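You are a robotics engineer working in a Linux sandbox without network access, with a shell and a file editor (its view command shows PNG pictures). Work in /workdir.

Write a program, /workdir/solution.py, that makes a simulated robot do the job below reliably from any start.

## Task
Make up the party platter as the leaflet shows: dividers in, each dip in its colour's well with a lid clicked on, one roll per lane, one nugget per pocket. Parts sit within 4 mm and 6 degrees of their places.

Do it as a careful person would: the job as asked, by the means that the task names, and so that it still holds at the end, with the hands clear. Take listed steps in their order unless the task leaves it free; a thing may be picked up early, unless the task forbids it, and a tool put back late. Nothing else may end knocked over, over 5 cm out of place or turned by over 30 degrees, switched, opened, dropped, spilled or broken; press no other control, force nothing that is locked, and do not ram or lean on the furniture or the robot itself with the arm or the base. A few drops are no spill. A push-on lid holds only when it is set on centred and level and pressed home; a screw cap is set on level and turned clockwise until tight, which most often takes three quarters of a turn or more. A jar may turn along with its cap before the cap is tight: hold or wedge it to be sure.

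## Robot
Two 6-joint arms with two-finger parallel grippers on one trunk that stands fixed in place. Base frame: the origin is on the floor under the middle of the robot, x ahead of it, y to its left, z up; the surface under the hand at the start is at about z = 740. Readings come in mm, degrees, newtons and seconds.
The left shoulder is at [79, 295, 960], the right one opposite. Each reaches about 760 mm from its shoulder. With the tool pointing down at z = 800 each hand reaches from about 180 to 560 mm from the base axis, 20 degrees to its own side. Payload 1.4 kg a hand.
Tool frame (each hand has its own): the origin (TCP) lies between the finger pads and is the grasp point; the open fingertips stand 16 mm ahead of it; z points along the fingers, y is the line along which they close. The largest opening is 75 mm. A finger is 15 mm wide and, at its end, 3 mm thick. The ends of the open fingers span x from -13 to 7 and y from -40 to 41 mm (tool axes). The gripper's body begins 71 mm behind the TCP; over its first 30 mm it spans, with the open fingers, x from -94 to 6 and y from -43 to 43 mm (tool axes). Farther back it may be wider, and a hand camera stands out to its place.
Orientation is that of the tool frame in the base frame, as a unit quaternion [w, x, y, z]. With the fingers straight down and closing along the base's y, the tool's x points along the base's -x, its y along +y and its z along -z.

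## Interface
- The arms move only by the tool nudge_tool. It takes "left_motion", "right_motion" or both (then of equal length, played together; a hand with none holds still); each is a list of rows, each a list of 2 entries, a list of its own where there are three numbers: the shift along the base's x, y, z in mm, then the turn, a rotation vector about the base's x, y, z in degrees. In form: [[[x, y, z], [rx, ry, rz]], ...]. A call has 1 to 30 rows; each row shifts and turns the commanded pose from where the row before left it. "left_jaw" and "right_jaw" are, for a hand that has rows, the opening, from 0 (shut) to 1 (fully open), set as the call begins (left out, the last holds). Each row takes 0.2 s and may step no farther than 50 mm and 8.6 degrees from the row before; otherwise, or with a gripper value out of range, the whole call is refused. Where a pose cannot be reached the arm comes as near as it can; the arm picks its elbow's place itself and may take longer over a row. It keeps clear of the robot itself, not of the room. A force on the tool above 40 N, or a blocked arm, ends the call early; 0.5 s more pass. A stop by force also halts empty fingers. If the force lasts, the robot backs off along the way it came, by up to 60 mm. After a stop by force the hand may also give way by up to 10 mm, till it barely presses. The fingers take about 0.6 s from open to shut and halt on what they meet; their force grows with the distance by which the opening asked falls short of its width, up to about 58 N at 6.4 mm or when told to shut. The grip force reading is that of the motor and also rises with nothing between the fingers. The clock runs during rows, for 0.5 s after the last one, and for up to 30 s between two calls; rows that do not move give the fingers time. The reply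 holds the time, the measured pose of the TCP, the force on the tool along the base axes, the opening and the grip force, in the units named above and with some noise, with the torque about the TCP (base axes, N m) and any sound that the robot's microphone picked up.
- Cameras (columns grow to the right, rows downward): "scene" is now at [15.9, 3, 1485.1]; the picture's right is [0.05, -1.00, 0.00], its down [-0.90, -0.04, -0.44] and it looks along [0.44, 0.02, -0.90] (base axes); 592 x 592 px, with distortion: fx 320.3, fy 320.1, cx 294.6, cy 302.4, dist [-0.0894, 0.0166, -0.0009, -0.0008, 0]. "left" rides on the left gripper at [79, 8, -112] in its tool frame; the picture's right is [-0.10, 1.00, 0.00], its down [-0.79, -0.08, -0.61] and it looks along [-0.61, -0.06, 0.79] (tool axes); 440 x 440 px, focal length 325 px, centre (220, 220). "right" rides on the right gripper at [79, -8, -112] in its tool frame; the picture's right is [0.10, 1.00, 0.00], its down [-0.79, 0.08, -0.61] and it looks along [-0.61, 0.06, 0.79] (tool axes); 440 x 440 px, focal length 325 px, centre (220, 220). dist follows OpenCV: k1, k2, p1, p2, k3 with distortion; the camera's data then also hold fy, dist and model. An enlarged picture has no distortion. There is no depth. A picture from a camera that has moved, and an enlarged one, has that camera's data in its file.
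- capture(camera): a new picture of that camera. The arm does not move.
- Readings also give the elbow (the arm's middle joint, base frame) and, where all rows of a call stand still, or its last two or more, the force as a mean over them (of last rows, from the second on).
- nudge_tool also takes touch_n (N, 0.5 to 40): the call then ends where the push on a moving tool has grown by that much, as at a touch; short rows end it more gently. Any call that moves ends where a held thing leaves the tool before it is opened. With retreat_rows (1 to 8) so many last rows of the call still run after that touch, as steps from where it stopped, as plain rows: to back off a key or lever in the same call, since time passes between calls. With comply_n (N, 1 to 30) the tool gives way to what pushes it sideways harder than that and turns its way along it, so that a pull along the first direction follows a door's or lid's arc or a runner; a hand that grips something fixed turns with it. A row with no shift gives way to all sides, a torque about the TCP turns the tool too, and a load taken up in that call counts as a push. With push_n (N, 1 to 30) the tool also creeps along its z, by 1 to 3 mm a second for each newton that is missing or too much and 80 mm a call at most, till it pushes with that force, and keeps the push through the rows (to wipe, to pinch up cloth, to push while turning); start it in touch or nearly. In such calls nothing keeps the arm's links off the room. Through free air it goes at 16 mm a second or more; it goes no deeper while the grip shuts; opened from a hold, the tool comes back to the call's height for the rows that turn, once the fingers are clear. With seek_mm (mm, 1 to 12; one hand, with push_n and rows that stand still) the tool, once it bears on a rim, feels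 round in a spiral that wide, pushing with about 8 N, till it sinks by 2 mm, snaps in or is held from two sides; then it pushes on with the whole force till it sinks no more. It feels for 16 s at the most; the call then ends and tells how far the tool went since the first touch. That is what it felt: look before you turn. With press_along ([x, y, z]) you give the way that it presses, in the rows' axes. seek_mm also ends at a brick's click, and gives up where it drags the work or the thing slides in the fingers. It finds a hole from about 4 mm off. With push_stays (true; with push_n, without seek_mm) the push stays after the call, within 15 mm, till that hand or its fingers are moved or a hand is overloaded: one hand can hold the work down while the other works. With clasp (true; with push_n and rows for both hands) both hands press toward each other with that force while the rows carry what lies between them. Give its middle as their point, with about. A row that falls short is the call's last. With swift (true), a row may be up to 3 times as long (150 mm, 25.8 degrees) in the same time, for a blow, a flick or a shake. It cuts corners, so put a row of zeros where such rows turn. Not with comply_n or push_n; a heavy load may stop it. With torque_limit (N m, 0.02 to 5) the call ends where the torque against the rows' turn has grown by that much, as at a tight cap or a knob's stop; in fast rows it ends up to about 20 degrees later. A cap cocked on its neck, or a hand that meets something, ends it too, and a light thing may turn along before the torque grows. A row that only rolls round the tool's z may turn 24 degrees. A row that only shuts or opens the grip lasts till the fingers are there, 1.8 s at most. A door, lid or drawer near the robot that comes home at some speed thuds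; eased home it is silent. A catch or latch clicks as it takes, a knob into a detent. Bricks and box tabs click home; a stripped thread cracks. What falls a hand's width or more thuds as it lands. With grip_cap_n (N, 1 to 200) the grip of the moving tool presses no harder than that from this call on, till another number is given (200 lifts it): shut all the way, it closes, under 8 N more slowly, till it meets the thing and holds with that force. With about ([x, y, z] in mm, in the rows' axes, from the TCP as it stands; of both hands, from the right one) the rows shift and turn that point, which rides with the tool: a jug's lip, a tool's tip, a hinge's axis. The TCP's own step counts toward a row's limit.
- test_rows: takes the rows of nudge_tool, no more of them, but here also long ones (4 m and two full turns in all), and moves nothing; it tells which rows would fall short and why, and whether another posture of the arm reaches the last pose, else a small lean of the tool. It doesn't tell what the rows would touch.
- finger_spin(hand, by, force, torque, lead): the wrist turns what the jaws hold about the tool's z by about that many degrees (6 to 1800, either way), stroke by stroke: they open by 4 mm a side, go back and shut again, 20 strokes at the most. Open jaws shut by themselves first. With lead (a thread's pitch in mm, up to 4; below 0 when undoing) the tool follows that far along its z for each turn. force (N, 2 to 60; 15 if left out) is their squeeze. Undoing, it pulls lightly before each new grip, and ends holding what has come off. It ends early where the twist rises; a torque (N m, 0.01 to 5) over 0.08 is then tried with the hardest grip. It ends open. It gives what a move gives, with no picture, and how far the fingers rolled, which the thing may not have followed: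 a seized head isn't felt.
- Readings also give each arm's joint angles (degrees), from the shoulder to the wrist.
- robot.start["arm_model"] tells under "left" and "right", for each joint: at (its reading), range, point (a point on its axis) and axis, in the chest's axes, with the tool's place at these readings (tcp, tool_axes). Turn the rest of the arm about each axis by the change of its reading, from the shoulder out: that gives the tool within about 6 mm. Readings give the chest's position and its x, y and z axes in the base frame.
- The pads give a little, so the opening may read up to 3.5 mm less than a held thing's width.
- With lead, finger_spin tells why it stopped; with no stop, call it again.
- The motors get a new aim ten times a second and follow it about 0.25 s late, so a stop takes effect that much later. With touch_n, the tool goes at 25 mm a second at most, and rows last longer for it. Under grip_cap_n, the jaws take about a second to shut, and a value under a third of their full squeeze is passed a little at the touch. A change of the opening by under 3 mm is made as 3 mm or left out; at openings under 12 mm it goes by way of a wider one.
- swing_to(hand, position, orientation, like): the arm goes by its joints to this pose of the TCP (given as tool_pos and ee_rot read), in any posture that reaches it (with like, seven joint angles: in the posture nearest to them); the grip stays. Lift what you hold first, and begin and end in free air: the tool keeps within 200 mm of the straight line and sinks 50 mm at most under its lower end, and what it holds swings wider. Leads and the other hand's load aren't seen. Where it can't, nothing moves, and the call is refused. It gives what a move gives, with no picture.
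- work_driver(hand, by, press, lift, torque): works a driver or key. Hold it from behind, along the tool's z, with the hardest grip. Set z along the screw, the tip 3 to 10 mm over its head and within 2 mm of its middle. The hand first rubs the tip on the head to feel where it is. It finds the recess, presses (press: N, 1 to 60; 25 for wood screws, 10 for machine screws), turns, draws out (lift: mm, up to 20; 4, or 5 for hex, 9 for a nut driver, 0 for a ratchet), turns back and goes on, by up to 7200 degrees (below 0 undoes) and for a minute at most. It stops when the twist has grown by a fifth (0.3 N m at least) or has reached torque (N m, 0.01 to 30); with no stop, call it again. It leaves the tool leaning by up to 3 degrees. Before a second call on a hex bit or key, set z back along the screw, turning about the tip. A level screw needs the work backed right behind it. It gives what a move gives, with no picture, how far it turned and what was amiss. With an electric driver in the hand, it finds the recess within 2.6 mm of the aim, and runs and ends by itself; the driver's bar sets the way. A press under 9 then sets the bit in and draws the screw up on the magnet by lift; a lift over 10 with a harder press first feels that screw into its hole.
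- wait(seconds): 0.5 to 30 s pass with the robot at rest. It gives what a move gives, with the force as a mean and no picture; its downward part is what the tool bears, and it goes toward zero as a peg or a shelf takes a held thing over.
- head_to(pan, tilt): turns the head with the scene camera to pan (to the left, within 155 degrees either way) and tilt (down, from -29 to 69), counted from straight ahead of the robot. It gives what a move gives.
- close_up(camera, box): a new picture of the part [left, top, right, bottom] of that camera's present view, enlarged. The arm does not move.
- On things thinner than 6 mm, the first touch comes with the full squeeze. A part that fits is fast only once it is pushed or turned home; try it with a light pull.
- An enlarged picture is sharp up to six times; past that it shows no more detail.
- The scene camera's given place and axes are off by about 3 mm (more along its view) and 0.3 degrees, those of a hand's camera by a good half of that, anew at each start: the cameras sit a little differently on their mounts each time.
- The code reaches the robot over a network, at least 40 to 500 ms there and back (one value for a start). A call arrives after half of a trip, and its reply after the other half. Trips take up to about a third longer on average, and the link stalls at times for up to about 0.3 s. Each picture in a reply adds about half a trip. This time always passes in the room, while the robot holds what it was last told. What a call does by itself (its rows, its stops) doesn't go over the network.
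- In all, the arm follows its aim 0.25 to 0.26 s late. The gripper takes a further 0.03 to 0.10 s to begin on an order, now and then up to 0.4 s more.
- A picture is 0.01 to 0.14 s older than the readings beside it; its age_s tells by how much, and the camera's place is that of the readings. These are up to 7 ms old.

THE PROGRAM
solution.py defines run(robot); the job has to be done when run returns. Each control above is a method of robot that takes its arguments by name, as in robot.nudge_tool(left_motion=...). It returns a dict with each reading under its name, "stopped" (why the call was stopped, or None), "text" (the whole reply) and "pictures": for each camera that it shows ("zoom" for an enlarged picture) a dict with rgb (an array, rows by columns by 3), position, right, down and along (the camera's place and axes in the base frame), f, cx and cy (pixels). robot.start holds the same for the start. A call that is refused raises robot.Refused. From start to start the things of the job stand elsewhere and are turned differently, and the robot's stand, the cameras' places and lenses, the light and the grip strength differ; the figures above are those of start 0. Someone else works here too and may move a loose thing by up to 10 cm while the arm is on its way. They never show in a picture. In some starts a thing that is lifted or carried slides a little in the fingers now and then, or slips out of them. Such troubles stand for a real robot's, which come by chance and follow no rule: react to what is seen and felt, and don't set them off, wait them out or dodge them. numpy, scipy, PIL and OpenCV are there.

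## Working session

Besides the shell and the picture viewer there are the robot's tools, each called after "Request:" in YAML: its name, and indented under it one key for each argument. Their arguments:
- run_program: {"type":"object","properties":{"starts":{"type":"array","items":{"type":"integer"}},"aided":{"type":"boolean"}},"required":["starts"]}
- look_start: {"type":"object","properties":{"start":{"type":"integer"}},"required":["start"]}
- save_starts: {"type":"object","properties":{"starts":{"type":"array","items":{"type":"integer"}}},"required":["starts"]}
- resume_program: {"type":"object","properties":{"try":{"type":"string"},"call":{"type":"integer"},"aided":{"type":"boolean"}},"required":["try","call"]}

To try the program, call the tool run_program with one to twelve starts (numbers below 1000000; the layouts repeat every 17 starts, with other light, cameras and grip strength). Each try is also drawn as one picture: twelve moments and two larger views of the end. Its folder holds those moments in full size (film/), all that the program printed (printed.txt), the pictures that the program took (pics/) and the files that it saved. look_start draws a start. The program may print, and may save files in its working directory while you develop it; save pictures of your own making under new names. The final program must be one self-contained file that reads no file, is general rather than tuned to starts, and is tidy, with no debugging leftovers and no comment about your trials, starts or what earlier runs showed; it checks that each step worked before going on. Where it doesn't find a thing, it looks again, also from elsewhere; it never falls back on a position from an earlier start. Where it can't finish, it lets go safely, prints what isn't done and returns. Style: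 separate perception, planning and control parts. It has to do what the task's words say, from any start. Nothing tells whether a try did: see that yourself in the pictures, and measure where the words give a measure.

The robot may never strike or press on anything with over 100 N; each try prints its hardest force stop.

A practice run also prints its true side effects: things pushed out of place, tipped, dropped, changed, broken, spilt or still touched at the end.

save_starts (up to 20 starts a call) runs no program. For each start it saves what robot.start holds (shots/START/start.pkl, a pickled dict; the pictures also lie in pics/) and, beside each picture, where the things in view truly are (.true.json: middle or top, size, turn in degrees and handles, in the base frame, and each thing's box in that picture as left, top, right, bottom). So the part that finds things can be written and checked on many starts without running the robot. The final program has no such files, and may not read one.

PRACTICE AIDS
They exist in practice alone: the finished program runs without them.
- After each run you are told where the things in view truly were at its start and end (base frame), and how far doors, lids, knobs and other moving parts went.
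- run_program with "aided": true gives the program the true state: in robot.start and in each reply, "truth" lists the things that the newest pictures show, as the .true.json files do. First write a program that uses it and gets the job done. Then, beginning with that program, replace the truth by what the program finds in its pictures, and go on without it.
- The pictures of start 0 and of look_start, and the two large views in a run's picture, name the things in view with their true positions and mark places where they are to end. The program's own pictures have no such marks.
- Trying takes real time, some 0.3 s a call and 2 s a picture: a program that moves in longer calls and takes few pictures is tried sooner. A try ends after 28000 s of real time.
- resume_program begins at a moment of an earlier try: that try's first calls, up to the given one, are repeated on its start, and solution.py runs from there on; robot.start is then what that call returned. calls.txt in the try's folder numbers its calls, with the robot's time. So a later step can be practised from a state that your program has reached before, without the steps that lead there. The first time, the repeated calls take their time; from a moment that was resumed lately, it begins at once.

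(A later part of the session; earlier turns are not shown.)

Request:
run_program:
  starts: [200,201,202,203,204,205,206,207,208]

```text
start 200: the program ran to its end; ended at 1866 s after 894 calls; force stops 0; side effects: none; picture: runs/044_start200/film.png
truly, at the start (base frame, mm): party platter middle [417.0, 22.0, 755.0], turned -89.0 degrees; platter divider middle [394.0, -361.0, 767.0], turned -90.0 degrees; platter divider middle [394.0, -407.0, 767.0], turned -90.0 degrees; golden spring roll middle [225.0, 450.0, 760.0], turned -84.0 degrees; golden spring roll middle [291.0, 421.0, 760.0], turned -91.0 degrees; golden spring roll middle [349.0, 416.0, 760.0], turned -88.0 degrees; golden spring roll middle [407.0, 423.0, 760.0], turned -92.0 degrees; golden spring roll middle [465.0, 418.0, 760.0], turned -87.0 degrees; golden spring roll middle [570.0, 487.0, 752.0], turned 106.0 degrees; golden nugget middle [217.0, 322.0, 759.0], turned 99.0 degrees; golden nugget middle [289.0, 271.0, 759.0], turned 15.0 degrees; golden nugget middle [351.0, 285.0, 759.0], turned 93.0 degrees; golden nugget middle [409.0, 294.0, 759.0], turned -86.0 degrees; golden nugget middle [600.0, 342.0, 751.0], turned 116.0 degrees; chilli dip cup middle [383.0, -207.0, 764.0], turned -90.0 degrees; mustard dip cup middle [484.0, -272.0, 764.0], turned 19.0 degrees
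truly, at the end (base frame, mm): party platter middle [417.0, 22.0, 755.0], turned -89.0 degrees; platter divider middle [416.0, 64.0, 765.0], turned -89.0 degrees; platter divider middle [418.0, -20.0, 765.0], turned -89.0 degrees; golden spring roll middle [355.0, 127.0, 758.0], turned -90.0 degrees; golden spring roll middle [435.0, 130.0, 758.0], turned -90.0 degrees; golden spring roll middle [513.0, 130.0, 758.0], turned -90.0 degrees; golden spring roll middle [396.0, 128.0, 758.0], turned -89.0 degrees; golden spring roll middle [473.0, 129.0, 758.0], turned -89.0 degrees; golden spring roll middle [422.0, 207.0, 752.0], turned -179.0 degrees; golden nugget middle [418.0, -55.0, 757.0], turned -177.0 degrees; golden nugget middle [499.0, -114.0, 757.0], turned -2.0 degrees; golden nugget middle [342.0, -115.0, 757.0], turned -179.0 degrees; golden nugget middle [421.0, -113.0, 757.0], turned -1.0 degrees; golden nugget middle [339.0, -57.0, 757.0], turned -2.0 degrees; golden nugget middle [498.0, -56.0, 757.0], turned -177.0 degrees; chilli dip cup middle [339.0, 21.0, 762.0], turned -90.0 degrees
Not done: roll 6

start 201: the program ran to its end; ended at 1644 s after 715 calls; force stops 0; side effects: none; picture: runs/044_start201/film.png
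truly, at the start (base frame, mm): party platter middle [352.0, 107.0, 755.0], turned -85.0 degrees; platter divider middle [345.0, -293.0, 767.0], turned -90.0 degrees; platter divider middle [345.0, -339.0, 767.0], turned -90.0 degrees; golden spring roll middle [192.0, 492.0, 760.0], turned -85.0 degrees; golden spring roll middle [250.0, 500.0, 760.0], turned -90.0 degrees; golden spring roll middle [308.0, 495.0, 760.0], turned -87.0 degrees; golden spring roll middle [366.0, 503.0, 760.0], turned -91.0 degrees; golden spring roll middle [424.0, 499.0, 760.0], turned -86.0 degrees; golden spring roll middle [482.0, 506.0, 760.0], turned -89.0 degrees; golden nugget middle [178.0, 354.0, 759.0], turned -97.0 degrees; golden nugget middle [254.0, 371.0, 759.0], turned -94.0 degrees; golden nugget middle [312.0, 365.0, 759.0], turned 94.0 degrees; golden nugget middle [370.0, 374.0, 759.0], turned -85.0 degrees; golden nugget middle [428.0, 342.0, 759.0], turned -101.0 degrees; chilli dip cup middle [352.0, -155.0, 764.0], turned 84.0 degrees; mustard dip cup middle [536.0, -193.0, 760.0], turned -178.0 degrees
truly, at the end (base frame, mm): party platter middle [352.0, 107.0, 755.0], turned -85.0 degrees; platter divider middle [349.0, 150.0, 765.0], turned -85.0 degrees; platter divider middle [355.0, 65.0, 765.0], turned -85.0 degrees; golden spring roll middle [442.0, 221.0, 758.0], turned -87.0 degrees; golden spring roll middle [325.0, 210.0, 758.0], turned -85.0 degrees; golden spring roll middle [364.0, 214.0, 758.0], turned -85.0 degrees; golden spring roll middle [246.0, 204.0, 758.0], turned -85.0 degrees; golden spring roll middle [403.0, 218.0, 758.0], turned -85.0 degrees; golden spring roll middle [285.0, 207.0, 758.0], turned -86.0 degrees; golden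 nugget middle [281.0, 24.0, 757.0], turned -175.0 degrees; golden nugget middle [364.0, -29.0, 757.0], turned -175.0 degrees; golden nugget middle [436.0, 38.0, 757.0], turned 6.0 degrees; golden nugget middle [288.0, -35.0, 757.0], turned -172.0 degrees; golden nugget middle [444.0, -22.0, 757.0], turned -177.0 degrees; golden nugget middle [360.0, 27.0, 757.0], turned 4.0 degrees; chilli dip cup middle [274.0, 100.0, 762.0], turned 88.0 degrees
The platter is made up.

start 202: the program ran to its end; ended at 1722 s after 819 calls; force stops 0; side effects: none; picture: runs/044_start202/film.png
truly, at the start (base frame, mm): party platter middle [450.0, -66.0, 755.0], turned -90.0 degrees; platter divider middle [430.0, -460.0, 767.0], turned -88.0 degrees; platter divider middle [432.0, -506.0, 767.0], turned -88.0 degrees; golden spring roll middle [300.0, 301.0, 760.0], turned -87.0 degrees; golden spring roll middle [358.0, 307.0, 760.0], turned -92.0 degrees; golden spring roll middle [416.0, 301.0, 760.0], turned -89.0 degrees; golden spring roll middle [474.0, 307.0, 760.0], turned -93.0 degrees; golden spring roll middle [532.0, 301.0, 760.0], turned -88.0 degrees; golden spring roll middle [590.0, 307.0, 760.0], turned -91.0 degrees; golden nugget middle [296.0, 156.0, 759.0], turned -96.0 degrees; golden nugget middle [358.0, 178.0, 759.0], turned -96.0 degrees; golden nugget middle [416.0, 170.0, 759.0], turned 92.0 degrees; golden nugget middle [474.0, 178.0, 759.0], turned -87.0 degrees; golden nugget middle [554.0, 203.0, 759.0], turned -66.0 degrees; golden nugget middle [683.0, 249.0, 751.0], turned -34.0 degrees; chilli dip cup middle [413.0, -306.0, 764.0], turned -88.0 degrees
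truly, at the end (base frame, mm): party platter middle [450.0, -66.0, 755.0], turned -90.0 degrees; platter divider middle [450.0, -24.0, 765.0], turned -90.0 degrees; platter divider middle [451.0, -108.0, 765.0], turned -90.0 degrees; golden spring roll middle [428.0, 41.0, 758.0], turned -90.0 degrees; golden spring roll middle [509.0, 39.0, 758.0], turned -89.0 degrees; golden spring roll middle [550.0, 40.0, 758.0], turned -91.0 degrees; golden spring roll middle [391.0, 40.0, 758.0], turned -91.0 degrees; golden spring roll middle [470.0, 38.0, 758.0], turned -89.0 degrees; golden spring roll middle [352.0, 38.0, 758.0], turned -90.0 degrees; golden nugget middle [529.0, -202.0, 757.0], turned -180.0 degrees; golden nugget middle [450.0, -202.0, 757.0], turned -175.0 degrees; golden nugget middle [372.0, -202.0, 757.0], turned -1.0 degrees; golden nugget middle [530.0, -142.0, 757.0], turned -179.0 degrees; golden nugget middle [372.0, -144.0, 757.0], turned -3.0 degrees; golden nugget middle [451.0, -144.0, 757.0], turned -2.0 degrees; chilli dip cup middle [373.0, -66.0, 762.0], turned -89.0 degrees
The platter is made up.

start 203: the program ran to its end; ended at 1505 s after 689 calls; force stops 0; side effects: none; picture: runs/044_start203/film.png
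truly, at the start (base frame, mm): party platter middle [376.0, 31.0, 755.0], turned -88.0 degrees; platter divider middle [327.0, -355.0, 767.0], turned -89.0 degrees; platter divider middle [328.0, -401.0, 767.0], turned -89.0 degrees; golden spring roll middle [243.0, 420.0, 760.0], turned -88.0 degrees; golden spring roll middle [302.0, 418.0, 760.0], turned -85.0 degrees; golden spring roll middle [359.0, 429.0, 760.0], turned -89.0 degrees; golden spring roll middle [417.0, 427.0, 760.0], turned -84.0 degrees; golden spring roll middle [475.0, 437.0, 760.0], turned -87.0 degrees; golden nugget middle [184.0, 327.0, 759.0], turned 95.0 degrees; golden nugget middle [249.0, 280.0, 759.0], turned -83.0 degrees; golden nugget middle [312.0, 288.0, 759.0], turned 96.0 degrees; golden nugget middle [369.0, 300.0, 759.0], turned -83.0 degrees; golden nugget middle [417.0, 338.0, 759.0], turned -81.0 degrees; golden nugget middle [507.0, 341.0, 759.0], turned 121.0 degrees; chilli dip cup middle [314.0, -201.0, 764.0], turned -89.0 degrees; mustard dip cup middle [493.0, -303.0, 764.0], turned 9.0 degrees
truly, at the end (base frame, mm): party platter middle [376.0, 31.0, 755.0], turned -88.0 degrees; platter divider middle [374.0, 73.0, 765.0], turned -88.0 degrees; platter divider middle [377.0, -12.0, 765.0], turned -88.0 degrees; golden spring roll middle [274.0, 132.0, 758.0], turned -89.0 degrees; golden spring roll middle [311.0, 135.0, 758.0], turned -89.0 degrees; golden spring roll middle [393.0, 135.0, 758.0], turned -89.0 degrees; golden spring roll middle [471.0, 139.0, 758.0], turned -89.0 degrees; golden spring roll middle [353.0, 134.0, 758.0], turned -88.0 degrees; golden spring roll middle [432.0, 139.0, 758.0], turned -88.0 degrees; golden nugget middle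 [301.0, -50.0, 757.0], turned -178.0 degrees; golden nugget middle [304.0, -108.0, 757.0], turned 2.0 degrees; golden nugget middle [457.0, -46.0, 757.0], turned 178.0 degrees; golden nugget middle [378.0, -46.0, 757.0], turned 2.0 degrees; golden nugget middle [381.0, -106.0, 757.0], turned -1.0 degrees; golden nugget middle [457.0, -102.0, 757.0], turned -178.0 degrees; chilli dip cup middle [298.0, 27.0, 762.0], turned -87.0 degrees
The platter is made up.

start 204: the program ran to its end; ended at 1893 s after 866 calls; force stops 0; side effects: none; picture: runs/044_start204/film.png
truly, at the start (base frame, mm): party platter middle [350.0, -16.0, 755.0], turned -90.0 degrees; platter divider middle [345.0, -393.0, 767.0], turned -90.0 degrees; platter divider middle [345.0, -439.0, 767.0], turned -90.0 degrees; golden spring roll middle [178.0, 400.0, 760.0], turned 90.0 degrees; golden spring roll middle [239.0, 393.0, 760.0], turned 90.0 degrees; golden spring roll middle [316.0, 351.0, 760.0], turned -89.0 degrees; golden spring roll middle [374.0, 357.0, 760.0], turned -93.0 degrees; golden spring roll middle [432.0, 351.0, 760.0], turned -88.0 degrees; golden spring roll middle [490.0, 357.0, 760.0], turned -91.0 degrees; golden nugget middle [217.0, 282.0, 759.0], turned -3.0 degrees; golden nugget middle [254.0, 195.0, 759.0], turned -100.0 degrees; golden nugget middle [316.0, 220.0, 759.0], turned 92.0 degrees; golden nugget middle [374.0, 228.0, 759.0], turned -87.0 degrees; golden nugget middle [626.0, 237.0, 751.0], turned -133.0 degrees; golden nugget middle [490.0, 228.0, 759.0], turned -94.0 degrees; chilli dip cup middle [335.0, -239.0, 764.0], turned -90.0 degrees
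truly, at the end (base frame, mm): party platter middle [350.0, -16.0, 755.0], turned -90.0 degrees; platter divider middle [350.0, 26.0, 765.0], turned -90.0 degrees; platter divider middle [350.0, -58.0, 765.0], turned -90.0 degrees; golden spring roll middle [250.0, 89.0, 758.0], turned 89.0 degrees; golden spring roll middle [447.0, 90.0, 758.0], turned 90.0 degrees; golden spring roll middle [409.0, 89.0, 758.0], turned -90.0 degrees; golden spring roll middle [291.0, 89.0, 758.0], turned -91.0 degrees; golden spring roll middle [329.0, 90.0, 758.0], turned -90.0 degrees; golden spring roll middle [371.0, 89.0, 758.0], turned -90.0 degrees; golden nugget middle [349.0, -94.0, 757.0], turned -180.0 degrees; golden nugget middle [428.0, -152.0, 757.0], turned -179.0 degrees; golden nugget middle [430.0, -93.0, 757.0], turned -179.0 degrees; golden nugget middle [272.0, -153.0, 757.0], turned -4.0 degrees; golden nugget middle [273.0, -95.0, 757.0], turned 179.0 degrees; golden nugget middle [350.0, -153.0, 757.0], turned -177.0 degrees; chilli dip cup middle [272.0, -17.0, 762.0], turned -91.0 degrees
The platter is made up.

start 205: the program ran to its end; ended at 1914 s after 848 calls; force stops 0; side effects: none; picture: runs/044_start205/film.png
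truly, at the start (base frame, mm): party platter middle [409.0, -13.0, 755.0], turned -90.0 degrees; platter divider middle [445.0, -393.0, 767.0], turned -90.0 degrees; platter divider middle [445.0, -439.0, 767.0], turned -90.0 degrees; golden spring roll middle [294.0, 422.0, 760.0], turned 90.0 degrees; golden spring roll middle [342.0, 377.0, 760.0], turned -91.0 degrees; golden spring roll middle [400.0, 372.0, 760.0], turned -88.0 degrees; golden spring roll middle [458.0, 380.0, 760.0], turned -92.0 degrees; golden spring roll middle [516.0, 375.0, 760.0], turned -87.0 degrees; golden spring roll middle [595.0, 431.0, 760.0], turned 0.0 degrees; golden nugget middle [287.0, 238.0, 759.0], turned -84.0 degrees; golden nugget middle [401.0, 244.0, 759.0], turned -124.0 degrees; golden nugget middle [584.0, 375.0, 759.0], turned 2.0 degrees; golden nugget middle [461.0, 251.0, 759.0], turned -86.0 degrees; golden nugget middle [548.0, 245.0, 759.0], turned 143.0 degrees; golden nugget middle [753.0, 226.0, 751.0], turned 60.0 degrees; mustard dip cup middle [563.0, -241.0, 764.0], turned 57.0 degrees
truly, at the end (base frame, mm): party platter middle [409.0, -13.0, 755.0], turned -90.0 degrees; platter divider middle [408.0, -55.0, 765.0], turned -90.0 degrees; platter divider middle [408.0, 29.0, 765.0], turned -90.0 degrees; golden spring roll middle [350.0, 92.0, 758.0], turned 90.0 degrees; golden spring roll middle [508.0, 92.0, 758.0], turned -91.0 degrees; golden spring roll middle [429.0, 93.0, 758.0], turned -90.0 degrees; golden spring roll middle [468.0, 92.0, 758.0], turned -90.0 degrees; golden spring roll middle [388.0, 93.0, 758.0], turned -90.0 degrees; golden spring roll middle [309.0, 91.0, 758.0], turned -90.0 degrees; golden nugget middle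 [488.0, -148.0, 757.0], turned -179.0 degrees; golden nugget middle [333.0, -148.0, 757.0], turned -178.0 degrees; golden nugget middle [410.0, -149.0, 757.0], turned 3.0 degrees; golden nugget middle [409.0, -91.0, 757.0], turned -2.0 degrees; golden nugget middle [488.0, -90.0, 757.0], turned -178.0 degrees; golden nugget middle [331.0, -91.0, 757.0], turned 0.0 degrees; chilli dip cup middle [331.0, -14.0, 762.0], turned -152.0 degrees
The platter is made up.

start 206: the program ran to its end; ended at 1752 s after 753 calls; force stops 0; side effects: none; picture: runs/044_start206/film.png
truly, at the start (base frame, mm): party platter middle [350.0, 34.0, 755.0], turned -90.0 degrees; platter divider middle [345.0, -343.0, 767.0], turned -90.0 degrees; platter divider middle [345.0, -389.0, 767.0], turned -90.0 degrees; golden spring roll middle [200.0, 401.0, 760.0], turned -87.0 degrees; golden spring roll middle [258.0, 407.0, 760.0], turned -92.0 degrees; golden spring roll middle [316.0, 401.0, 760.0], turned -89.0 degrees; golden spring roll middle [374.0, 407.0, 760.0], turned -93.0 degrees; golden spring roll middle [434.0, 466.0, 760.0], turned -78.0 degrees; golden spring roll middle [494.0, 471.0, 760.0], turned -86.0 degrees; golden nugget middle [200.0, 270.0, 759.0], turned -85.0 degrees; golden nugget middle [258.0, 278.0, 759.0], turned -96.0 degrees; golden nugget middle [316.0, 270.0, 759.0], turned 92.0 degrees; golden nugget middle [374.0, 278.0, 759.0], turned -87.0 degrees; golden nugget middle [462.0, 269.0, 759.0], turned 19.0 degrees; golden nugget middle [628.0, 313.0, 751.0], turned 85.0 degrees; chilli dip cup middle [335.0, -189.0, 764.0], turned -90.0 degrees
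truly, at the end (base frame, mm): party platter middle [350.0, 34.0, 755.0], turned -90.0 degrees; platter divider middle [349.0, -8.0, 765.0], turned -90.0 degrees; platter divider middle [349.0, 76.0, 765.0], turned -90.0 degrees; golden spring roll middle [251.0, 140.0, 758.0], turned -90.0 degrees; golden spring roll middle [290.0, 139.0, 758.0], turned -92.0 degrees; golden spring roll middle [448.0, 139.0, 758.0], turned -91.0 degrees; golden spring roll middle [369.0, 140.0, 758.0], turned -91.0 degrees; golden spring roll middle [332.0, 138.0, 758.0], turned -90.0 degrees; golden spring roll middle [409.0, 140.0, 758.0], turned -90.0 degrees; golden nugget middle [270.0, -43.0, 757.0], turned 178.0 degrees; golden nugget middle [350.0, -102.0, 757.0], turned 179.0 degrees; golden nugget middle [428.0, -43.0, 757.0], turned -178.0 degrees; golden nugget middle [271.0, -102.0, 757.0], turned -2.0 degrees; golden nugget middle [428.0, -102.0, 757.0], turned -2.0 degrees; golden nugget middle [350.0, -45.0, 757.0], turned -1.0 degrees; chilli dip cup middle [271.0, 34.0, 762.0], turned -89.0 degrees
The platter is made up.

start 207: the program ran to its end; ended at 2032 s after 794 calls; force stops 0; side effects: none; picture: runs/044_start207/film.png
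truly, at the start (base frame, mm): party platter middle [365.0, -75.0, 755.0], turned -91.0 degrees; platter divider middle [327.0, -461.0, 767.0], turned -91.0 degrees; platter divider middle [326.0, -507.0, 767.0], turned -91.0 degrees; golden spring roll middle [200.0, 301.0, 760.0], turned -87.0 degrees; golden spring roll middle [258.0, 307.0, 760.0], turned -92.0 degrees; golden spring roll middle [316.0, 301.0, 760.0], turned -89.0 degrees; golden spring roll middle [374.0, 307.0, 760.0], turned -93.0 degrees; golden spring roll middle [432.0, 301.0, 760.0], turned -88.0 degrees; golden spring roll middle [490.0, 307.0, 760.0], turned -91.0 degrees; golden nugget middle [200.0, 170.0, 759.0], turned -85.0 degrees; golden nugget middle [258.0, 178.0, 759.0], turned -96.0 degrees; golden nugget middle [316.0, 170.0, 759.0], turned 92.0 degrees; golden nugget middle [388.0, 147.0, 759.0], turned -63.0 degrees; golden nugget middle [616.0, 183.0, 751.0], turned 11.0 degrees; golden nugget middle [479.0, 198.0, 759.0], turned 156.0 degrees; chilli dip cup middle [353.0, -317.0, 764.0], turned -93.0 degrees
truly, at the end (base frame, mm): party platter middle [365.0, -75.0, 755.0], turned -91.0 degrees; platter divider middle [365.0, -117.0, 765.0], turned -91.0 degrees; platter divider middle [365.0, -33.0, 765.0], turned -91.0 degrees; golden spring roll middle [267.0, 33.0, 758.0], turned -90.0 degrees; golden spring roll middle [425.0, 30.0, 758.0], turned -90.0 degrees; golden spring roll middle [385.0, 30.0, 758.0], turned -91.0 degrees; golden spring roll middle [347.0, 31.0, 758.0], turned -91.0 degrees; golden spring roll middle [306.0, 32.0, 758.0], turned -91.0 degrees; golden spring roll middle [465.0, 30.0, 758.0], turned -90.0 degrees; golden nugget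 middle [288.0, -153.0, 757.0], turned -3.0 degrees; golden nugget middle [441.0, -212.0, 757.0], turned 180.0 degrees; golden nugget middle [366.0, -211.0, 757.0], turned -4.0 degrees; golden nugget middle [287.0, -210.0, 757.0], turned -2.0 degrees; golden nugget middle [366.0, -152.0, 757.0], turned -4.0 degrees; golden nugget middle [443.0, -155.0, 757.0], turned 0.0 degrees; chilli dip cup middle [287.0, -75.0, 762.0], turned -93.0 degrees
The platter is made up.

start 208: the program ran to its end; ended at 1761 s after 788 calls; force stops 0; side effects: none; picture: runs/044_start208/film.png
truly, at the start (base frame, mm): party platter middle [317.0, 20.0, 755.0], turned -88.0 degrees; platter divider middle [339.0, -377.0, 767.0], turned -89.0 degrees; platter divider middle [340.0, -423.0, 767.0], turned -89.0 degrees; golden spring roll middle [189.0, 436.0, 760.0], turned -85.0 degrees; golden spring roll middle [246.0, 444.0, 760.0], turned -90.0 degrees; golden spring roll middle [305.0, 440.0, 760.0], turned -87.0 degrees; golden spring roll middle [362.0, 448.0, 760.0], turned -91.0 degrees; golden spring roll middle [421.0, 443.0, 760.0], turned -86.0 degrees; golden spring roll middle [531.0, 478.0, 756.0], turned 137.0 degrees; golden nugget middle [193.0, 305.0, 759.0], turned -83.0 degrees; golden nugget middle [251.0, 315.0, 759.0], turned -94.0 degrees; golden nugget middle [309.0, 309.0, 759.0], turned 94.0 degrees; golden nugget middle [367.0, 319.0, 759.0], turned -85.0 degrees; golden nugget middle [425.0, 313.0, 759.0], turned 88.0 degrees; golden nugget middle [479.0, 354.0, 759.0], turned 97.0 degrees; chilli dip cup middle [327.0, -223.0, 764.0], turned -89.0 degrees
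truly, at the end (base frame, mm): party platter middle [317.0, 20.0, 755.0], turned -88.0 degrees; platter divider middle [315.0, 62.0, 765.0], turned -88.0 degrees; platter divider middle [318.0, -22.0, 765.0], turned -88.0 degrees; golden spring roll middle [215.0, 121.0, 758.0], turned -88.0 degrees; golden spring roll middle [293.0, 124.0, 758.0], turned -88.0 degrees; golden spring roll middle [372.0, 127.0, 758.0], turned -88.0 degrees; golden spring roll middle [331.0, 125.0, 758.0], turned -89.0 degrees; golden spring roll middle [410.0, 129.0, 758.0], turned -88.0 degrees; golden spring roll middle [254.0, 123.0, 758.0], turned 93.0 degrees; golden nugget middle [242.0, -62.0, 757.0], turned 1.0 degrees; golden nugget middle [321.0, -116.0, 757.0], turned -177.0 degrees; golden nugget middle [319.0, -57.0, 757.0], turned -175.0 degrees; golden nugget middle [399.0, -55.0, 757.0], turned 2.0 degrees; golden nugget middle [244.0, -118.0, 757.0], turned 1.0 degrees; golden nugget middle [401.0, -112.0, 757.0], turned -176.0 degrees; chilli dip cup middle [239.0, 16.0, 762.0], turned -86.0 degrees
The platter is made up.
```

```bash
cd /workdir; for s in 200 201 202 203 204 205 206 207 208; do echo "== $s"; grep -E "SETBACK|gone|reply" runs/044_start$s/out.txt | cut -c1-200 | head -30; done; grep -n -B12 -A40 "SETBACK" runs/044_start200/out.txt | cut -c1-170 | sed -n 1,110p
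```

```text
== 200
#463 SETBACK the left arm was stopped: stopped in row 7 (left hand): the held thing left the tool; the commanded pose is now the measured one (106, 107)
#469 SETBACK no roll is found that can be put in (94, 117)
#472 SETBACK no roll is found that can be put in (94, 117)
  gone #477 [('roll', array([ 473.8,  128.2,  757.6]))]
#507 SETBACK no roll is found that can be put in (97, 102)
#791 SETBACK no roll is found that can be put in (70, 70)
#794 SETBACK no roll is found that can be put in (70, 70)
#797 SETBACK no roll is found that can be put in (70, 70)
#800 SETBACK no roll is found that can be put in (70, 70)
  gone #805 [('roll', array([ 473.2,  128.4,  757.8]))]
#887 SETBACK no roll is found that can be put in (112, 124)
#891 SETBACK no roll is found that can be put in (112, 124)
== 201
  gone #139 [('dip', array([ 534.5, -191.9,  762.8])), ('dip', array([ 242.8,   85.2,  778.5]))]
  gone #664 [('nugget', array([ 213.7,  310.9,  759.0]))]
  gone #685 [('nugget', array([ 225.5,  314.8,  759.0]))]
== 202
== 203
== 204
  gone #120 [('lid', array([ 342.8, -236.9,  752.4]))]
#245 SETBACK the lid is not where it was (0, 120)
  gone #474 [('roll', array([ 208.4,  402.2,  759.4]))]
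#779 SETBACK the fingers missed the nugget (68, 69)
== 205
  gone #763 [('nugget', array([ 696.3,  240.4,  750.9]))]
#796 SETBACK the left arm was stopped: stopped in row 4 (left hand): the held thing left the tool; the commanded pose is now the measured one (59, 67)
== 206
== 207
== 208
#474 SETBACK the left arm was stopped: stopped in row 9 (left hand): the held thing left the tool; the commanded pose is now the measured one (124, 127)
#483 SETBACK the left arm was stopped: out of reach (124, 124)
#507 SETBACK the left arm was stopped: out of reach (126, 128)
#526 SETBACK the left arm was stopped: out of reach (126, 128)
101-#423 t895 MOVE l roll(223,447)->(355,127) c1.1 y0 t0 l0 a0 g28/44/37
102-  seen #425 [ 1.0  2.1  0.1 -0.2  0.0 -0.4] (113, 123) 
103-  down #433 8 miss [-0.1  0.2 -0.6  0.1  0.1 -0.3] 
104-  shut 25.8 1.7
105-  held #437 [ 0.1  1.0  1.0  0.2  1.2 -0.3] ('roll', 73, 79) platter (29, 31) 
106-  down #444 7 miss [-0.7  0.3 -1.5  0.2  0.3  0.1] 
107-  tips up #446 [-0.9  0.4  1.5]
108-  put #449 (121, 123) [-1.6  0.6 -0.1] [ 1.7  1.0] 
109-#449 t945 MOVE l roll(567,485)->(316,126) c8.7 y0 t0 l-12 a30 g28/43/33
110-  seen #451 [ 0.9  2.6  0.9  1.0  0.8  1.2] (106, 107) 
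111-  down #459 8 miss [ 0.2  0.2 -1.4 -0.3  0.2  0.2] 
112-  shut 25.3 1.8
113:#463 SETBACK the left arm was stopped: stopped in row 7 (left hand): the held thing left the tool; the commanded pose is now the measured one (106, 107)
114-  held #465 [-0.2  0.6 -0.3  0.1 -0.0  0.1] ('roll', 2, 17) platter (55, 56) 
115-#469 survey [2, 3, 3, 6, 6]
116:#469 SETBACK no roll is found that can be put in (94, 117)
117-#472 survey [2, 3, 3, 6, 6]
118:#472 SETBACK no roll is found that can be put in (94, 117)
119-#475 survey [2, 3, 3, 6, 6]
120-#475 t991 MOVE l roll(419,208)->(325,350)* c41.0 y0 t0 l-42 a29 g27/33/32
121-  gone #477 [('roll', array([ 473.8,  128.2,  757.6]))]
122-  seen #478 [ 3.8 -5.4 -0.0  0.3  1.9  0.4] (105, 105) 
123-#478 t1003 MOVE l roll(438,120)->(434,128) c10.7 y180 t10 l6 a17 g28/34/33
124-  seen #480 [-2.1  6.4 -0.1 -1.2  0.1 -0.2] (114, 120) 
125-  down #490 8 miss [ 0.2  0.7  0.3  0.1  0.1  0.0] 
126-  shut 23.0 3.9
127-  held #495 [ 4.1  1.5  1.6 -0.0  2.4 -0.3] ('roll', 57, 57) platter (51, 63) 
128-  down #502 7 miss [ 0.4  0.0 -0.4 -0.1 -0.0  0.2] 
129-  put #505 (83, 84) [ 0.2  1.0  0.1] [ 1.1  2.0] 
130-#505 t1063 MOVE l roll(423,203)->(316,126) c9.0 y0 t0 l0 a30 g28/35/33
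131-  seen #507 [-1.8  3.6  0.0  0.0  0.1  0.1] (97, 102) 
132:#507 SETBACK no roll is found that can be put in (97, 102)
133-#511 survey [2, 3, 3, 6, 6]
134-#511 t1076 MOVE l nugget(287,270)->(340,-57)* c5.5 y0 t0 l0 a0 g35/50/41
135-  seen #513 [ 0.1  0.2  0.6  1.0  0.5  2.3] (64, 71) 
136-  down #521 8 miss [-0.7 -0.3 -0.5  0.2  0.2 -0.0] 
137-  shut 34.5 6.9
138-  held #526 [ 0.3  0.3 -1.0  0.9  1.2 -2.1] ('nugget', 41, 43) platter (97, 102) 
139-  down #534 8 miss [ 0.2 -0.4 -0.2 -0.1 -0.1  0.1] 
140-  tips up #536 [-1.1  1.0  1.0]
141-  put #539 (66, 70) [-0.0  0.5 -1.5]  
142-#539 t653 MOVE r nugget(340,-56)->(497,-112) c3.9 y0 t10 l0 a0 g35/44/44
143-  seen #543 [-0.2  0.4  0.0  0.4  0.5 -1.0] (69, 70) 
144-  down #550 7 miss [ 0.8 -0.0  0.4  0.1 -0.1 -0.2] 
145-  shut 33.8 6.8
146-  held #554 [ 1.1  1.5  0.3  2.6  1.6 -6.0] ('nugget', 43, 48) platter (64, 65) 
147-  down #561 7 miss [ 0.4  0.7  1.0  0.0 -0.1  0.0] 
148-  put #564 (62, 69) [ 2.0 -1.2  0.1] [ 2.3  3.7] 
149-#564 t1153 MOVE l nugget(406,293)->(419,-113) c3.9 y0 t30 l0 a0 g35/50/44
150-  seen #567 [ 1.9 -0.8  0.7 -0.8 -0.1  1.0] (63, 66) 
151-  down #574 7 miss [ 1.2  0.7  0.8  0.1 -0.1  0.1] 
152-  shut 33.8 9.6
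153-  held #579 [ 0.5  0.1 -1.3  1.0  1.1 -1.7] ('nugget', 37, 41) platter (72, 74) 
154-  down #586 7 miss [ 0.2 -0.3  0.4  0.2 -0.1 -0.1] 
155-  tips up #588 [-0.7  1.0  1.7]
156-  put #591 (63, 67) [-2.7 -0.5  0.0] [ 2.7  4.1] 
157-#591 t1209 MOVE r nugget(416,-113)->(418,-113) c1.7 y0 t0 l0 a0 g35/44/44
158-  seen #595 [ 0.3  0.2 -0.0 -1.5  0.8  1.2] (65, 70) 
159-  down #603 8 miss [-0.2  0.3  0.4 -0.0  0.1  0.1] 
160-  shut 33.8 9.3
161-  held #607 [ 1.2 -0.5  1.0  1.4  3.9 -3.3] ('nugget', 32, 35) platter (86, 89) 
162-  down #614 7 miss [-0.3  0.4  0.1 -0.0  0.1  0.1] 
163-  put #617 (69, 70) [ 1.5  1.4  0.0] [ 2.1  2.5] 
164-#617 t1272 MOVE l nugget(348,283)->(340,-114) c2.2 y180 t20 l0 a0 g35/50/44
165-  seen #620 [ 1.7 -0.3  0.7  0.1  1.0 -0.9] (69, 69) 
166-  down #629 9 miss [-0.2 -0.0 -1.0  0.1  0.0  0.1] 
167-  shut 33.8 7.0
168-  held #634 [ 1.6 -0.3 -1.1 -2.4  1.8  0.0] ('nugget', 41, 41) platter (72, 75) 
169-  down #641 7 miss [-0.1  0.2 -0.6  0.1 -0.0 -0.1] 
170-  tips up #643 [ 0.2  0.1  3.4]
171-  put #646 (68, 69) [ 0.6  0.3  0.0] [ 0.7  1.5] 
172-#646 t1382 MOVE l nugget(524,388)->(495,-53) c4.3 y180 t30 l0 a0 g35/50/44
--
201-  down #752 7 miss [-0.3  0.6 -0.9  0.1  0.2 -0.1] 
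202-  tips up #753 [ 0.1 -0.7  3.6]
203-  put #756 (64, 71) [-0.2  0.3  0.0] [ 0.4  4.1] 
204-#761 survey [2, 3, 3, 6, 6]
205-#761 t1562 MOVE r nugget(493,-53)->(495,-54) c4.6 y180 t10 l7 a0 g35/44/40
206-  seen #764 [ 0.1  0.0  0.1  0.2 -1.4 -1.5] (67, 71) 
207-  down #772 7 miss [ 0.3  1.0  0.1  0.0 -0.2  0.1] 
208-  shut 33.8 7.3
209-  held #776 [ 1.4  0.5  0.7 -0.3  4.4  1.4] ('nugget', 49, 50) platter (79, 82) 
210-  down #783 7 miss [ 0.1  0.3  0.3  0.1 -0.1  0.1] 
211-  put #786 (70, 70) [ 1.7 -1.1  0.0] [ 2.0  0.7] 
212-#791 survey [2, 3, 3, 6, 6]
213:#791 SETBACK no roll is found that can be put in (70, 70)
214-#794 survey [2, 3, 3, 6, 6]
215:#794 SETBACK no roll is found that can be put in (70, 70)
216-#797 survey [2, 3, 3, 6, 6]
217:#797 SETBACK no roll is found that can be put in (70, 70)
218-#800 survey [2, 3, 3, 6, 6]
219:#800 SETBACK no roll is found that can be put in (70, 70)
220-#803 survey [2, 3, 3, 6, 6]
221-#803 t1622 MOVE l roll(418,208)->(325,250)* c40.7 y0 t0 l-42 a29 g27/33/32
222-  gone #805 [('roll', array([ 473.2,  128.4,  757.8]))]
223-  seen #806 [ 5.4 -7.1 -0.1  0.2  1.7  0.3] (106, 106) 
224-#806 t1694 MOVE l roll(437,121)->(434,128) c9.7 y180 t0 l-6 a-14 g28/34/33
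225-  seen #809 [-2.7  7.8 -0.3  2.7  0.6 -0.2] (112, 114) 
226-  down #818 7 miss [ 0.1 -0.3 -0.0  0.1  0.0  0.1] 
227-  shut 21.4 6.7
228-  held #823 [-2.4  0.1 -0.0 -0.1  0.1 -1.0] ('roll', 66, 67) platter (58, 68) 
229-  down #830 7 miss [ 0.5 -0.2  0.9 -0.0 -0.2  0.0] 
230-  put #833 (127, 129) [-0.7  1.8 -0.1] [ 1.9  1.7] 
231-#833 t1753 MOVE l roll(424,201)->(315,126) c8.9 y0 t20 l0 a-20 g28/35/33
232-  seen #835 [-3.7  7.7  0.1 -0.0  0.1  0.3] (109, 116) 
233-#835 t1759 MOVE l roll(420,209)->(325,250)* c33.0 y0 t0 l-36 a0 g27/34/33
234-  seen #837 [ 1.4 -5.1  0.2  0.1 -0.4  0.5] (119, 124) 
235-#837 t1764 MOVE l roll(475,119)->(473,129) c6.6 y180 t0 l6 a0 g28/34/33
236-  seen #839 [-1.8  8.2 -0.3 -2.2  0.2 -2.0] (105, 126) 
237-  down #847 8 miss [-0.6  0.3  0.7 -0.1 -0.2  0.1] 
```

View /workdir/runs/044_start200/film.png

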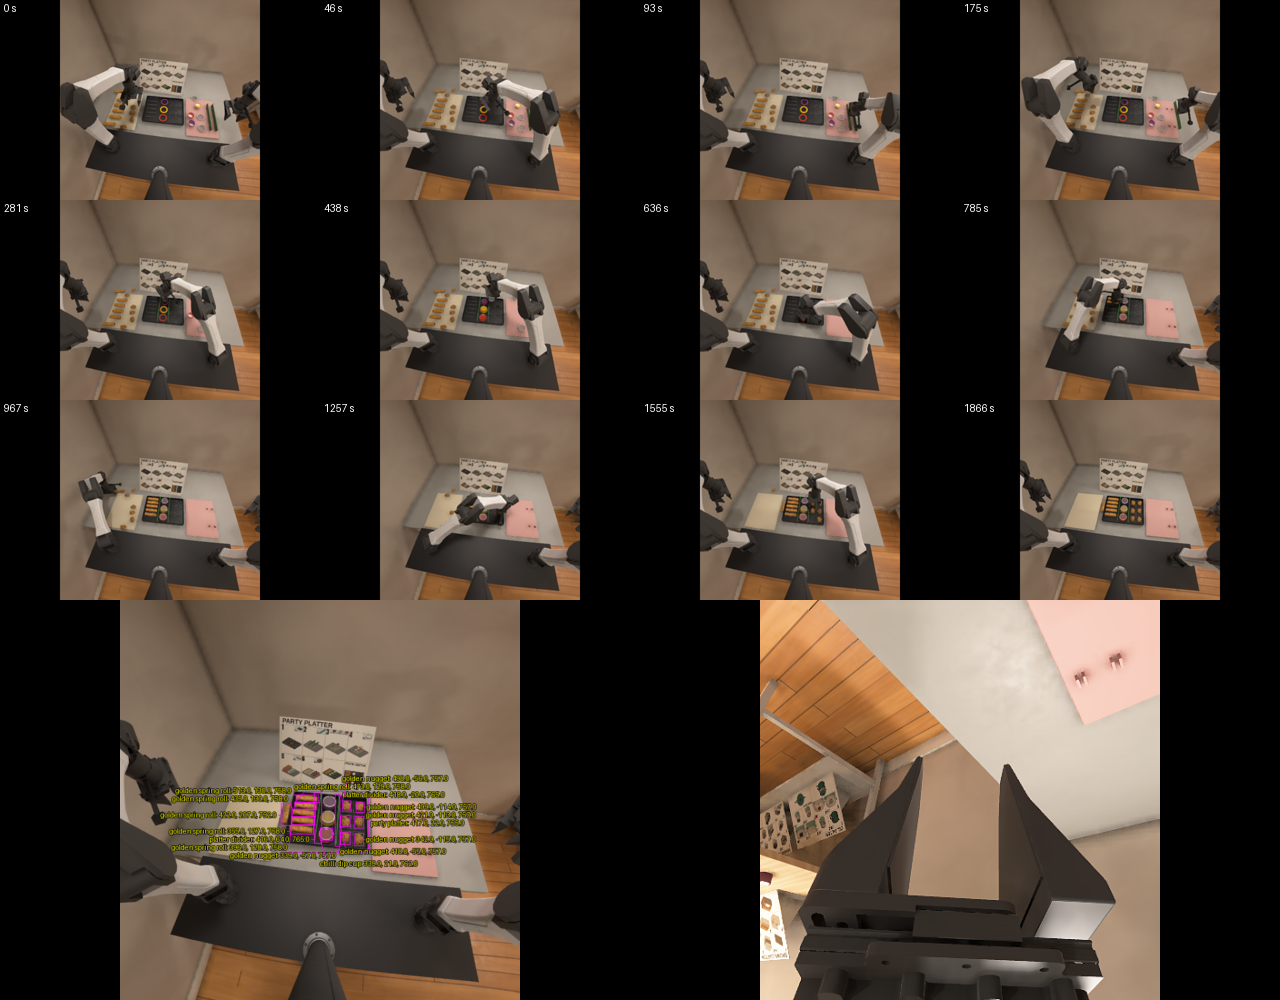

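```bash
cd /workdir && grep -n -B6 -A50 "^#474 SETBACK" runs/044_start208/out.txt | cut -c1-170 | sed -n 1,48p; echo; echo ---- 205; grep -n -B22 -A12 "^#796 SETBACK" runs/044_start205/out.txt | cut -c1-170; echo ---- all slips; grep -B5 "left the tool" runs/03[3-9]*/out.txt runs/044*/out.txt | grep -E "MOVE|shut|left the tool" | sed -E 's/runs\/([^\/]*)\/out.txt./\1 /; s/SETBACK the .* arm was stopped: stopped in//; s/the held thing.*//' | cut -c1-130
```

```text
113-  down #458 7 miss [ 0.4 -0.3  0.1 -0.1 -0.1 -0.2] 
114-  put #461 (114, 118) [ 0.1 -1.8 -0.0] [ 1.8  1.2] 
115-#461 t1039 MOVE l roll(187,435)->(213,122) c5.1 y0 t-20 l6 a19 g28/43/33
116-  seen #464 [ 2.7 -0.2 -0.2 -0.1 -0.1 -0.1] (124, 127) 
117-  down #472 8 miss [-0.1 -0.3 -0.5 -0.0 -0.0 -0.2] 
118-  shut 25.7 2.2
119:#474 SETBACK the left arm was stopped: stopped in row 9 (left hand): the held thing left the tool; the commanded pose is now the measured one (124, 127)
120-  held #476 [-0.9 -0.2 -0.7  0.1 -0.1 -0.0] ('roll', 1, 73) platter (56, 57) 
121-#480 survey [2, 3, 3, 5, 6]
122-#482 look left [ 195.0  457.3  755.0] True
123-#482 t1088 MOVE l roll(189,443)->(213,122) c4.1 y0 t-10 l0 a17 g28/44/33
124-#483 SETBACK the left arm was stopped: out of reach (124, 124)
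125-#487 survey [2, 3, 3, 6, 6]
126-#487 t1099 MOVE l roll(188,443)->(213,122) c5.0 y0 t-10 l6 a17 g28/43/33
127-  seen #489 [ 2.1 -1.0  0.3  0.0 -0.2 -0.0] (126, 128) 
128-  down #497 8 miss [-0.2  0.2 -0.6  0.1  0.0  0.1] 
129-  shut 23.1 5.0
130-  held #501 [-1.8 -0.2  2.3 -0.1  1.8 -0.4] ('roll', 84, 87) platter (27, 31) 
131-#507 SETBACK the left arm was stopped: out of reach (126, 128)
132-  held #509 [ 0.7  0.3 -0.6  0.1 -1.6  0.5] ('roll', 83, 86) platter (27, 31) 
133-#515 survey [2, 3, 3, 6, 6]
134-  held #518 [-1.0 -0.2 -0.8  0.1 -0.0 -0.1] ('roll', 32, 89) platter (20, 31) 
135-#526 SETBACK the left arm was stopped: out of reach (126, 128)
136-  held #528 [-0.2  0.3 -2.1 -0.0 -1.1 -0.1] ('roll', 73, 82) platter (20, 31) 
137-#534 survey [2, 3, 3, 6, 6]
138-  held #537 [ 2.3  0.1  3.2  0.5 -0.5 -0.2] ('roll', 40, 87) platter (20, 29) 
139-  down #545 8 miss [ 1.4 -0.5  1.7 -0.2 -0.4 -0.1] 
140-  put #548 (119, 129) [ 1.2 -0.2  0.2] [ 1.2  3.4] 
141-#548 t1219 MOVE l nugget(475,353)->(399,-112) c4.0 y180 t30 l0 a0 g35/50/44
142-  seen #551 [ 2.1  2.4  0.7  0.0  1.3  0.0] (69, 69) 
143-  down #558 7 miss [ 0.3  0.2  0.9 -0.1 -0.1 -0.1] 
144-  shut 33.7 9.2
145-  held #563 [ 0.0  0.7  0.1 -3.3  2.0 -0.2] ('nugget', 38, 42) platter (43, 51) 
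146-  down #570 7 miss [ 0.4 -0.5  0.6 -0.1 -0.1  0.1] 
147-  put #573 (66, 67) [ 4.0 -2.5  0.1] [ 4.7  2.0] 
148-#573 t655 MOVE r nugget(403,-114)->(399,-112) c3.5 y180 t0 l0 a0 g35/41/44
149-  seen #577 [-0.1  0.3 -0.0 -1.2  0.3  0.5] (71, 71) 
150-  down #584 7 miss [ 0.5  0.2  0.8 -0.0 -0.0 -0.1] 
151-  shut 33.8 8.1
152-  held #588 [ 1.0 -1.0  0.7  0.5  0.5  1.4] ('nugget', 45, 50) platter (64, 65) 
153-  down #595 7 miss [-0.2 -0.5 -0.0 -0.0  0.1 -0.1] 
154-  put #598 (71, 71) [ 1.0  1.2  0.1] [ 1.5  0.9] 
155-#598 t1292 MOVE l nugget(249,314)->(321,-115) c2.2 y180 t20 l0 a0 g35/50/44
156-  seen #601 [ 1.1  1.2  0.5  0.3  0.1 -0.3] (70, 70) 
157-  down #609 8 miss [-1.0  0.1 -1.5  0.1  0.4  0.2] 
158-  shut 33.8 9.2
159-  held #614 [ 1.4 -0.8  0.2 -1.8  0.0  2.7] ('nugget', 43, 46) platter (63, 66) 
160-  down #621 7 miss [ 0.2  0.3 -0.2 -0.1 -0.1  0.1] 

---- 205
189-  put #713 (70, 70) [ 1.5  1.5  0.1] [ 2.1  1.1] 
190-#713 t1526 MOVE l nugget(459,248)->(408,-92) c3.2 y0 t20 l0 a0 g35/50/41
191-  seen #717 [ 0.4  1.3  0.2 -0.2 -0.8  2.0] (67, 69) 
192-  down #726 9 miss [-0.0 -0.2  0.9  0.1 -0.1  0.0] 
193-  shut 34.0 7.6
194-  held #731 [ 0.9  1.0 -0.7  2.7  1.1 -3.0] ('nugget', 37, 41) platter (86, 101) 
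195-  down #738 7 miss [-0.3  0.3  0.3  0.1 -0.1 -0.0] 
196-  tips up #739 [-0.0 -0.0  3.1]
197-  put #742 (59, 68) [-0.3  0.2  0.0] [ 0.4  3.2] 
198-#742 t1644 MOVE l nugget(749,224)->(692,241)* c5.1 y15 t15 l-56 a0 g0/0/0
199-  seen #745 [-5.7  2.1  0.2  1.1  1.1 -3.2] (55, 67) 
200-  down #754 9 miss [ 0.9 -0.3  0.8  0.0 -0.1 -0.0] 
201-  gone #763 [('nugget', array([ 696.3,  240.4,  750.9]))]
202-#763 survey [2, 3, 3, 6, 6]
203-#763 t1713 MOVE l nugget(729,230)->(673,251)* c1.4 y-165 t0 l56 a0 g0/0/0
204-  seen #766 [-3.4  4.8 -0.1  0.8  0.0  4.6] (64, 69) 
205-  down #775 9 miss [-0.8  0.3 -0.5 -0.0  0.0  0.1] 
206-#783 survey [2, 3, 3, 6, 6]
207-#783 t1777 MOVE l nugget(686,245)->(350,250)* c11.9 y-30 t46 l0 a0 g43/58/52
208-  seen #786 [-0.2  1.1 -0.1  0.1 -0.0  1.5] (59, 67) 
209-  down #794 8 miss [-0.4  0.5  0.3 -0.1  0.1 -0.2] 
210-  shut 36.4 6.3
211:#796 SETBACK the left arm was stopped: stopped in row 4 (left hand): the held thing left the tool; the commanded pose is now the measured one (59, 67)
212-  held #798 [ 2.3  2.9  0.4  3.0  2.0 -1.8] ('nugget', 34, 35) platter (255, 261) 
213-#804 survey [2, 3, 3, 6, 6]
214-  held #806 [ 1.0 -2.7 -0.7 -3.7 -1.0  4.9] ('nugget', 26, 27) platter (250, 258) 
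215-  down #813 7 miss [ 0.2  0.5 -0.7  0.0  0.0  0.0] 
216-  put #816 (54, 61) [10.7 -6.5 -0.1]  
217-#816 t1848 MOVE l nugget(360,243)->(330,-92) c2.0 y0 t10 l0 a0 g35/50/44
218-  seen #818 [ 4.1 -0.8  0.1 -0.0 -0.0  2.1] (66, 69) 
219-  down #827 7 miss [-0.1  0.2 -0.7  0.0  0.1 -0.2] 
220-  shut 33.7 9.7
221-  held #831 [ 0.6  1.1 -0.2  1.6  1.0  0.4] ('nugget', 27, 30) platter (27, 89) 
222-  down #838 7 miss [-0.1  0.7 -0.4  0.2  0.0 -0.0] 
223-  tips up #840 [-0.4  0.3  0.7]
---- all slips
033_start24 #76 t200 MOVE l nugget(466,200)->(466,200)* c19.0 y-105 t52 l0 a0 g49/54/58
033_start24   shut 42.5 5.0
033_start24 setback the left arm was stopped: stopped in row 6 (left hand): 
033_start36 #157 t395 MOVE l nugget(198,270)->(430,-43) c8.4 y0 t0 l-20 a0 g34/49/39
033_start36   shut 28.5 4.4
033_start36 #168  row 4 (left hand): 
033_start39 #432 t1038 MOVE l roll(279,151)->(278,154) c2.4 y180 t0 l0 a-14 g28/38/37
033_start39   shut 25.5 1.4
033_start39 #446  row 7 (left hand): 
034_start58 #476 t1042 MOVE l roll(361,51)->(363,54) c4.7 y180 t-10 l0 a-17 g28/35/33
034_start58   shut 25.6 2.0
034_start58 #488  row 12 (left hand): 
034_start58 #495 t1080 MOVE l roll(482,50)->(481,53) c3.8 y180 t10 l0 a2 g28/38/33
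034_start58   shut 25.6 2.5
034_start58 #515  row 4 (left hand): 
034_start58 #526 t1140 MOVE l roll(359,43)->(363,54) c11.4 y180 t0 l-12 a30 g28/34/33
034_start58   shut 25.8 1.3
034_start58 #539  row 7 (left hand): 
034_start58 #548 t1210 MOVE l roll(359,46)->(363,54) c11.6 y180 t0 l-12 a30 g28/34/33
034_start58   shut 26.2 1.5
034_start58 #559  row 8 (left hand): 
034_start59 #473 t1028 MOVE l roll(374,486)->(341,139) c2.9 y0 t0 l-6 a0 g28/43/33
034_start59   shut 22.1 1.0
034_start59 #485  row 3 (left hand): 
034_start59 #607 t1335 MOVE l roll(583,424)->(301,139) c8.6 y180 t-10 l0 a-17 g28/35/33
034_start59   shut 25.1 1.9
034_start59 #620  row 13 (left hand): 
034_start59 #626 t1376 MOVE l roll(342,141)->(341,139) c2.2 y0 t0 l0 a0 g28/38/37
034_start59   shut 22.2 0.4
034_start59 #638  row 4 (left hand): 
034_start59 #645 t1416 MOVE l roll(342,142)->(341,139) c2.8 y180 t0 l0 a-14 g28/38/37
034_start59   shut 22.3 0.9
034_start59 #657  row 5 (left hand): 
034_start59 #688 t1515 MOVE l roll(302,136)->(301,139) c4.4 y180 t0 l0 a-14 g28/38/33
034_start59   shut 26.4 1.2
034_start59 #700  row 5 (left hand): 
038_start86 #174 t418 MOVE r dip(441,-261)->(331,-14) c0.0 y0 t0 l0 a0 g51/66/60
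038_start86   shut 49.6 10.4
038_start86 #186  row 12 (right hand): 
038_start90 #395 t946 MOVE l roll(238,428)->(319,154) c1.4 y0 t0 l0 a0 g28/44/33
038_start90   shut 25.9 2.4
038_start90 #409  row 15 (left hand): 
038_start98 #396 t971 MOVE l roll(405,421)->(395,127) c1.2 y0 t0 l0 a0 g28/44/33
038_start98   shut 26.2 1.5
038_start98 #409  row 21 (left hand): 
039_start155 #163 t345 MOVE r dip(510,-230)->(350,33) c0.2 y120 t-5 l0 a0 g50/65/59
039_start155   shut 49.7 12.1
039_start155 #178  row 8 (right hand): 
039_start161 #368 t788 MOVE l roll(493,467)->(380,139) c1.4 y0 t0 l0 a0 g28/44/33
039_start161   shut 26.0 1.7
039_start161 #382  row 14 (left hand): 
039_start168 #359 t851 MOVE l roll(356,305)->(509,39) c2.0 y0 t-10 l0 a2 g28/44/33
039_start168   shut 26.0 1.9
039_start168 #371  row 11 (left hand): 
039_start86 #381 t900 MOVE l roll(515,376)->(389,91) c1.0 y180 t0 l0 a0 g28/44/33
039_start86   shut 26.1 1.8
039_start86 #394  row 14 (left hand): 
044_start200 #449 t945 MOVE l roll(567,485)->(316,126) c8.7 y0 t0 l-12 a30 g28/43/33
044_start200   shut 25.3 1.8
044_start200 #463  row 7 (left hand): 
044_start205 #783 t1777 MOVE l nugget(686,245)->(350,250)* c11.9 y-30 t46 l0 a0 g43/58/52
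044_start205   shut 36.4 6.3
044_start205 #796  row 4 (left hand): 
044_start208 #461 t1039 MOVE l roll(187,435)->(213,122) c5.1 y0 t-20 l6 a19 g28/43/33
044_start208   shut 25.7 2.2
044_start208 #474  row 9 (left hand): 
```

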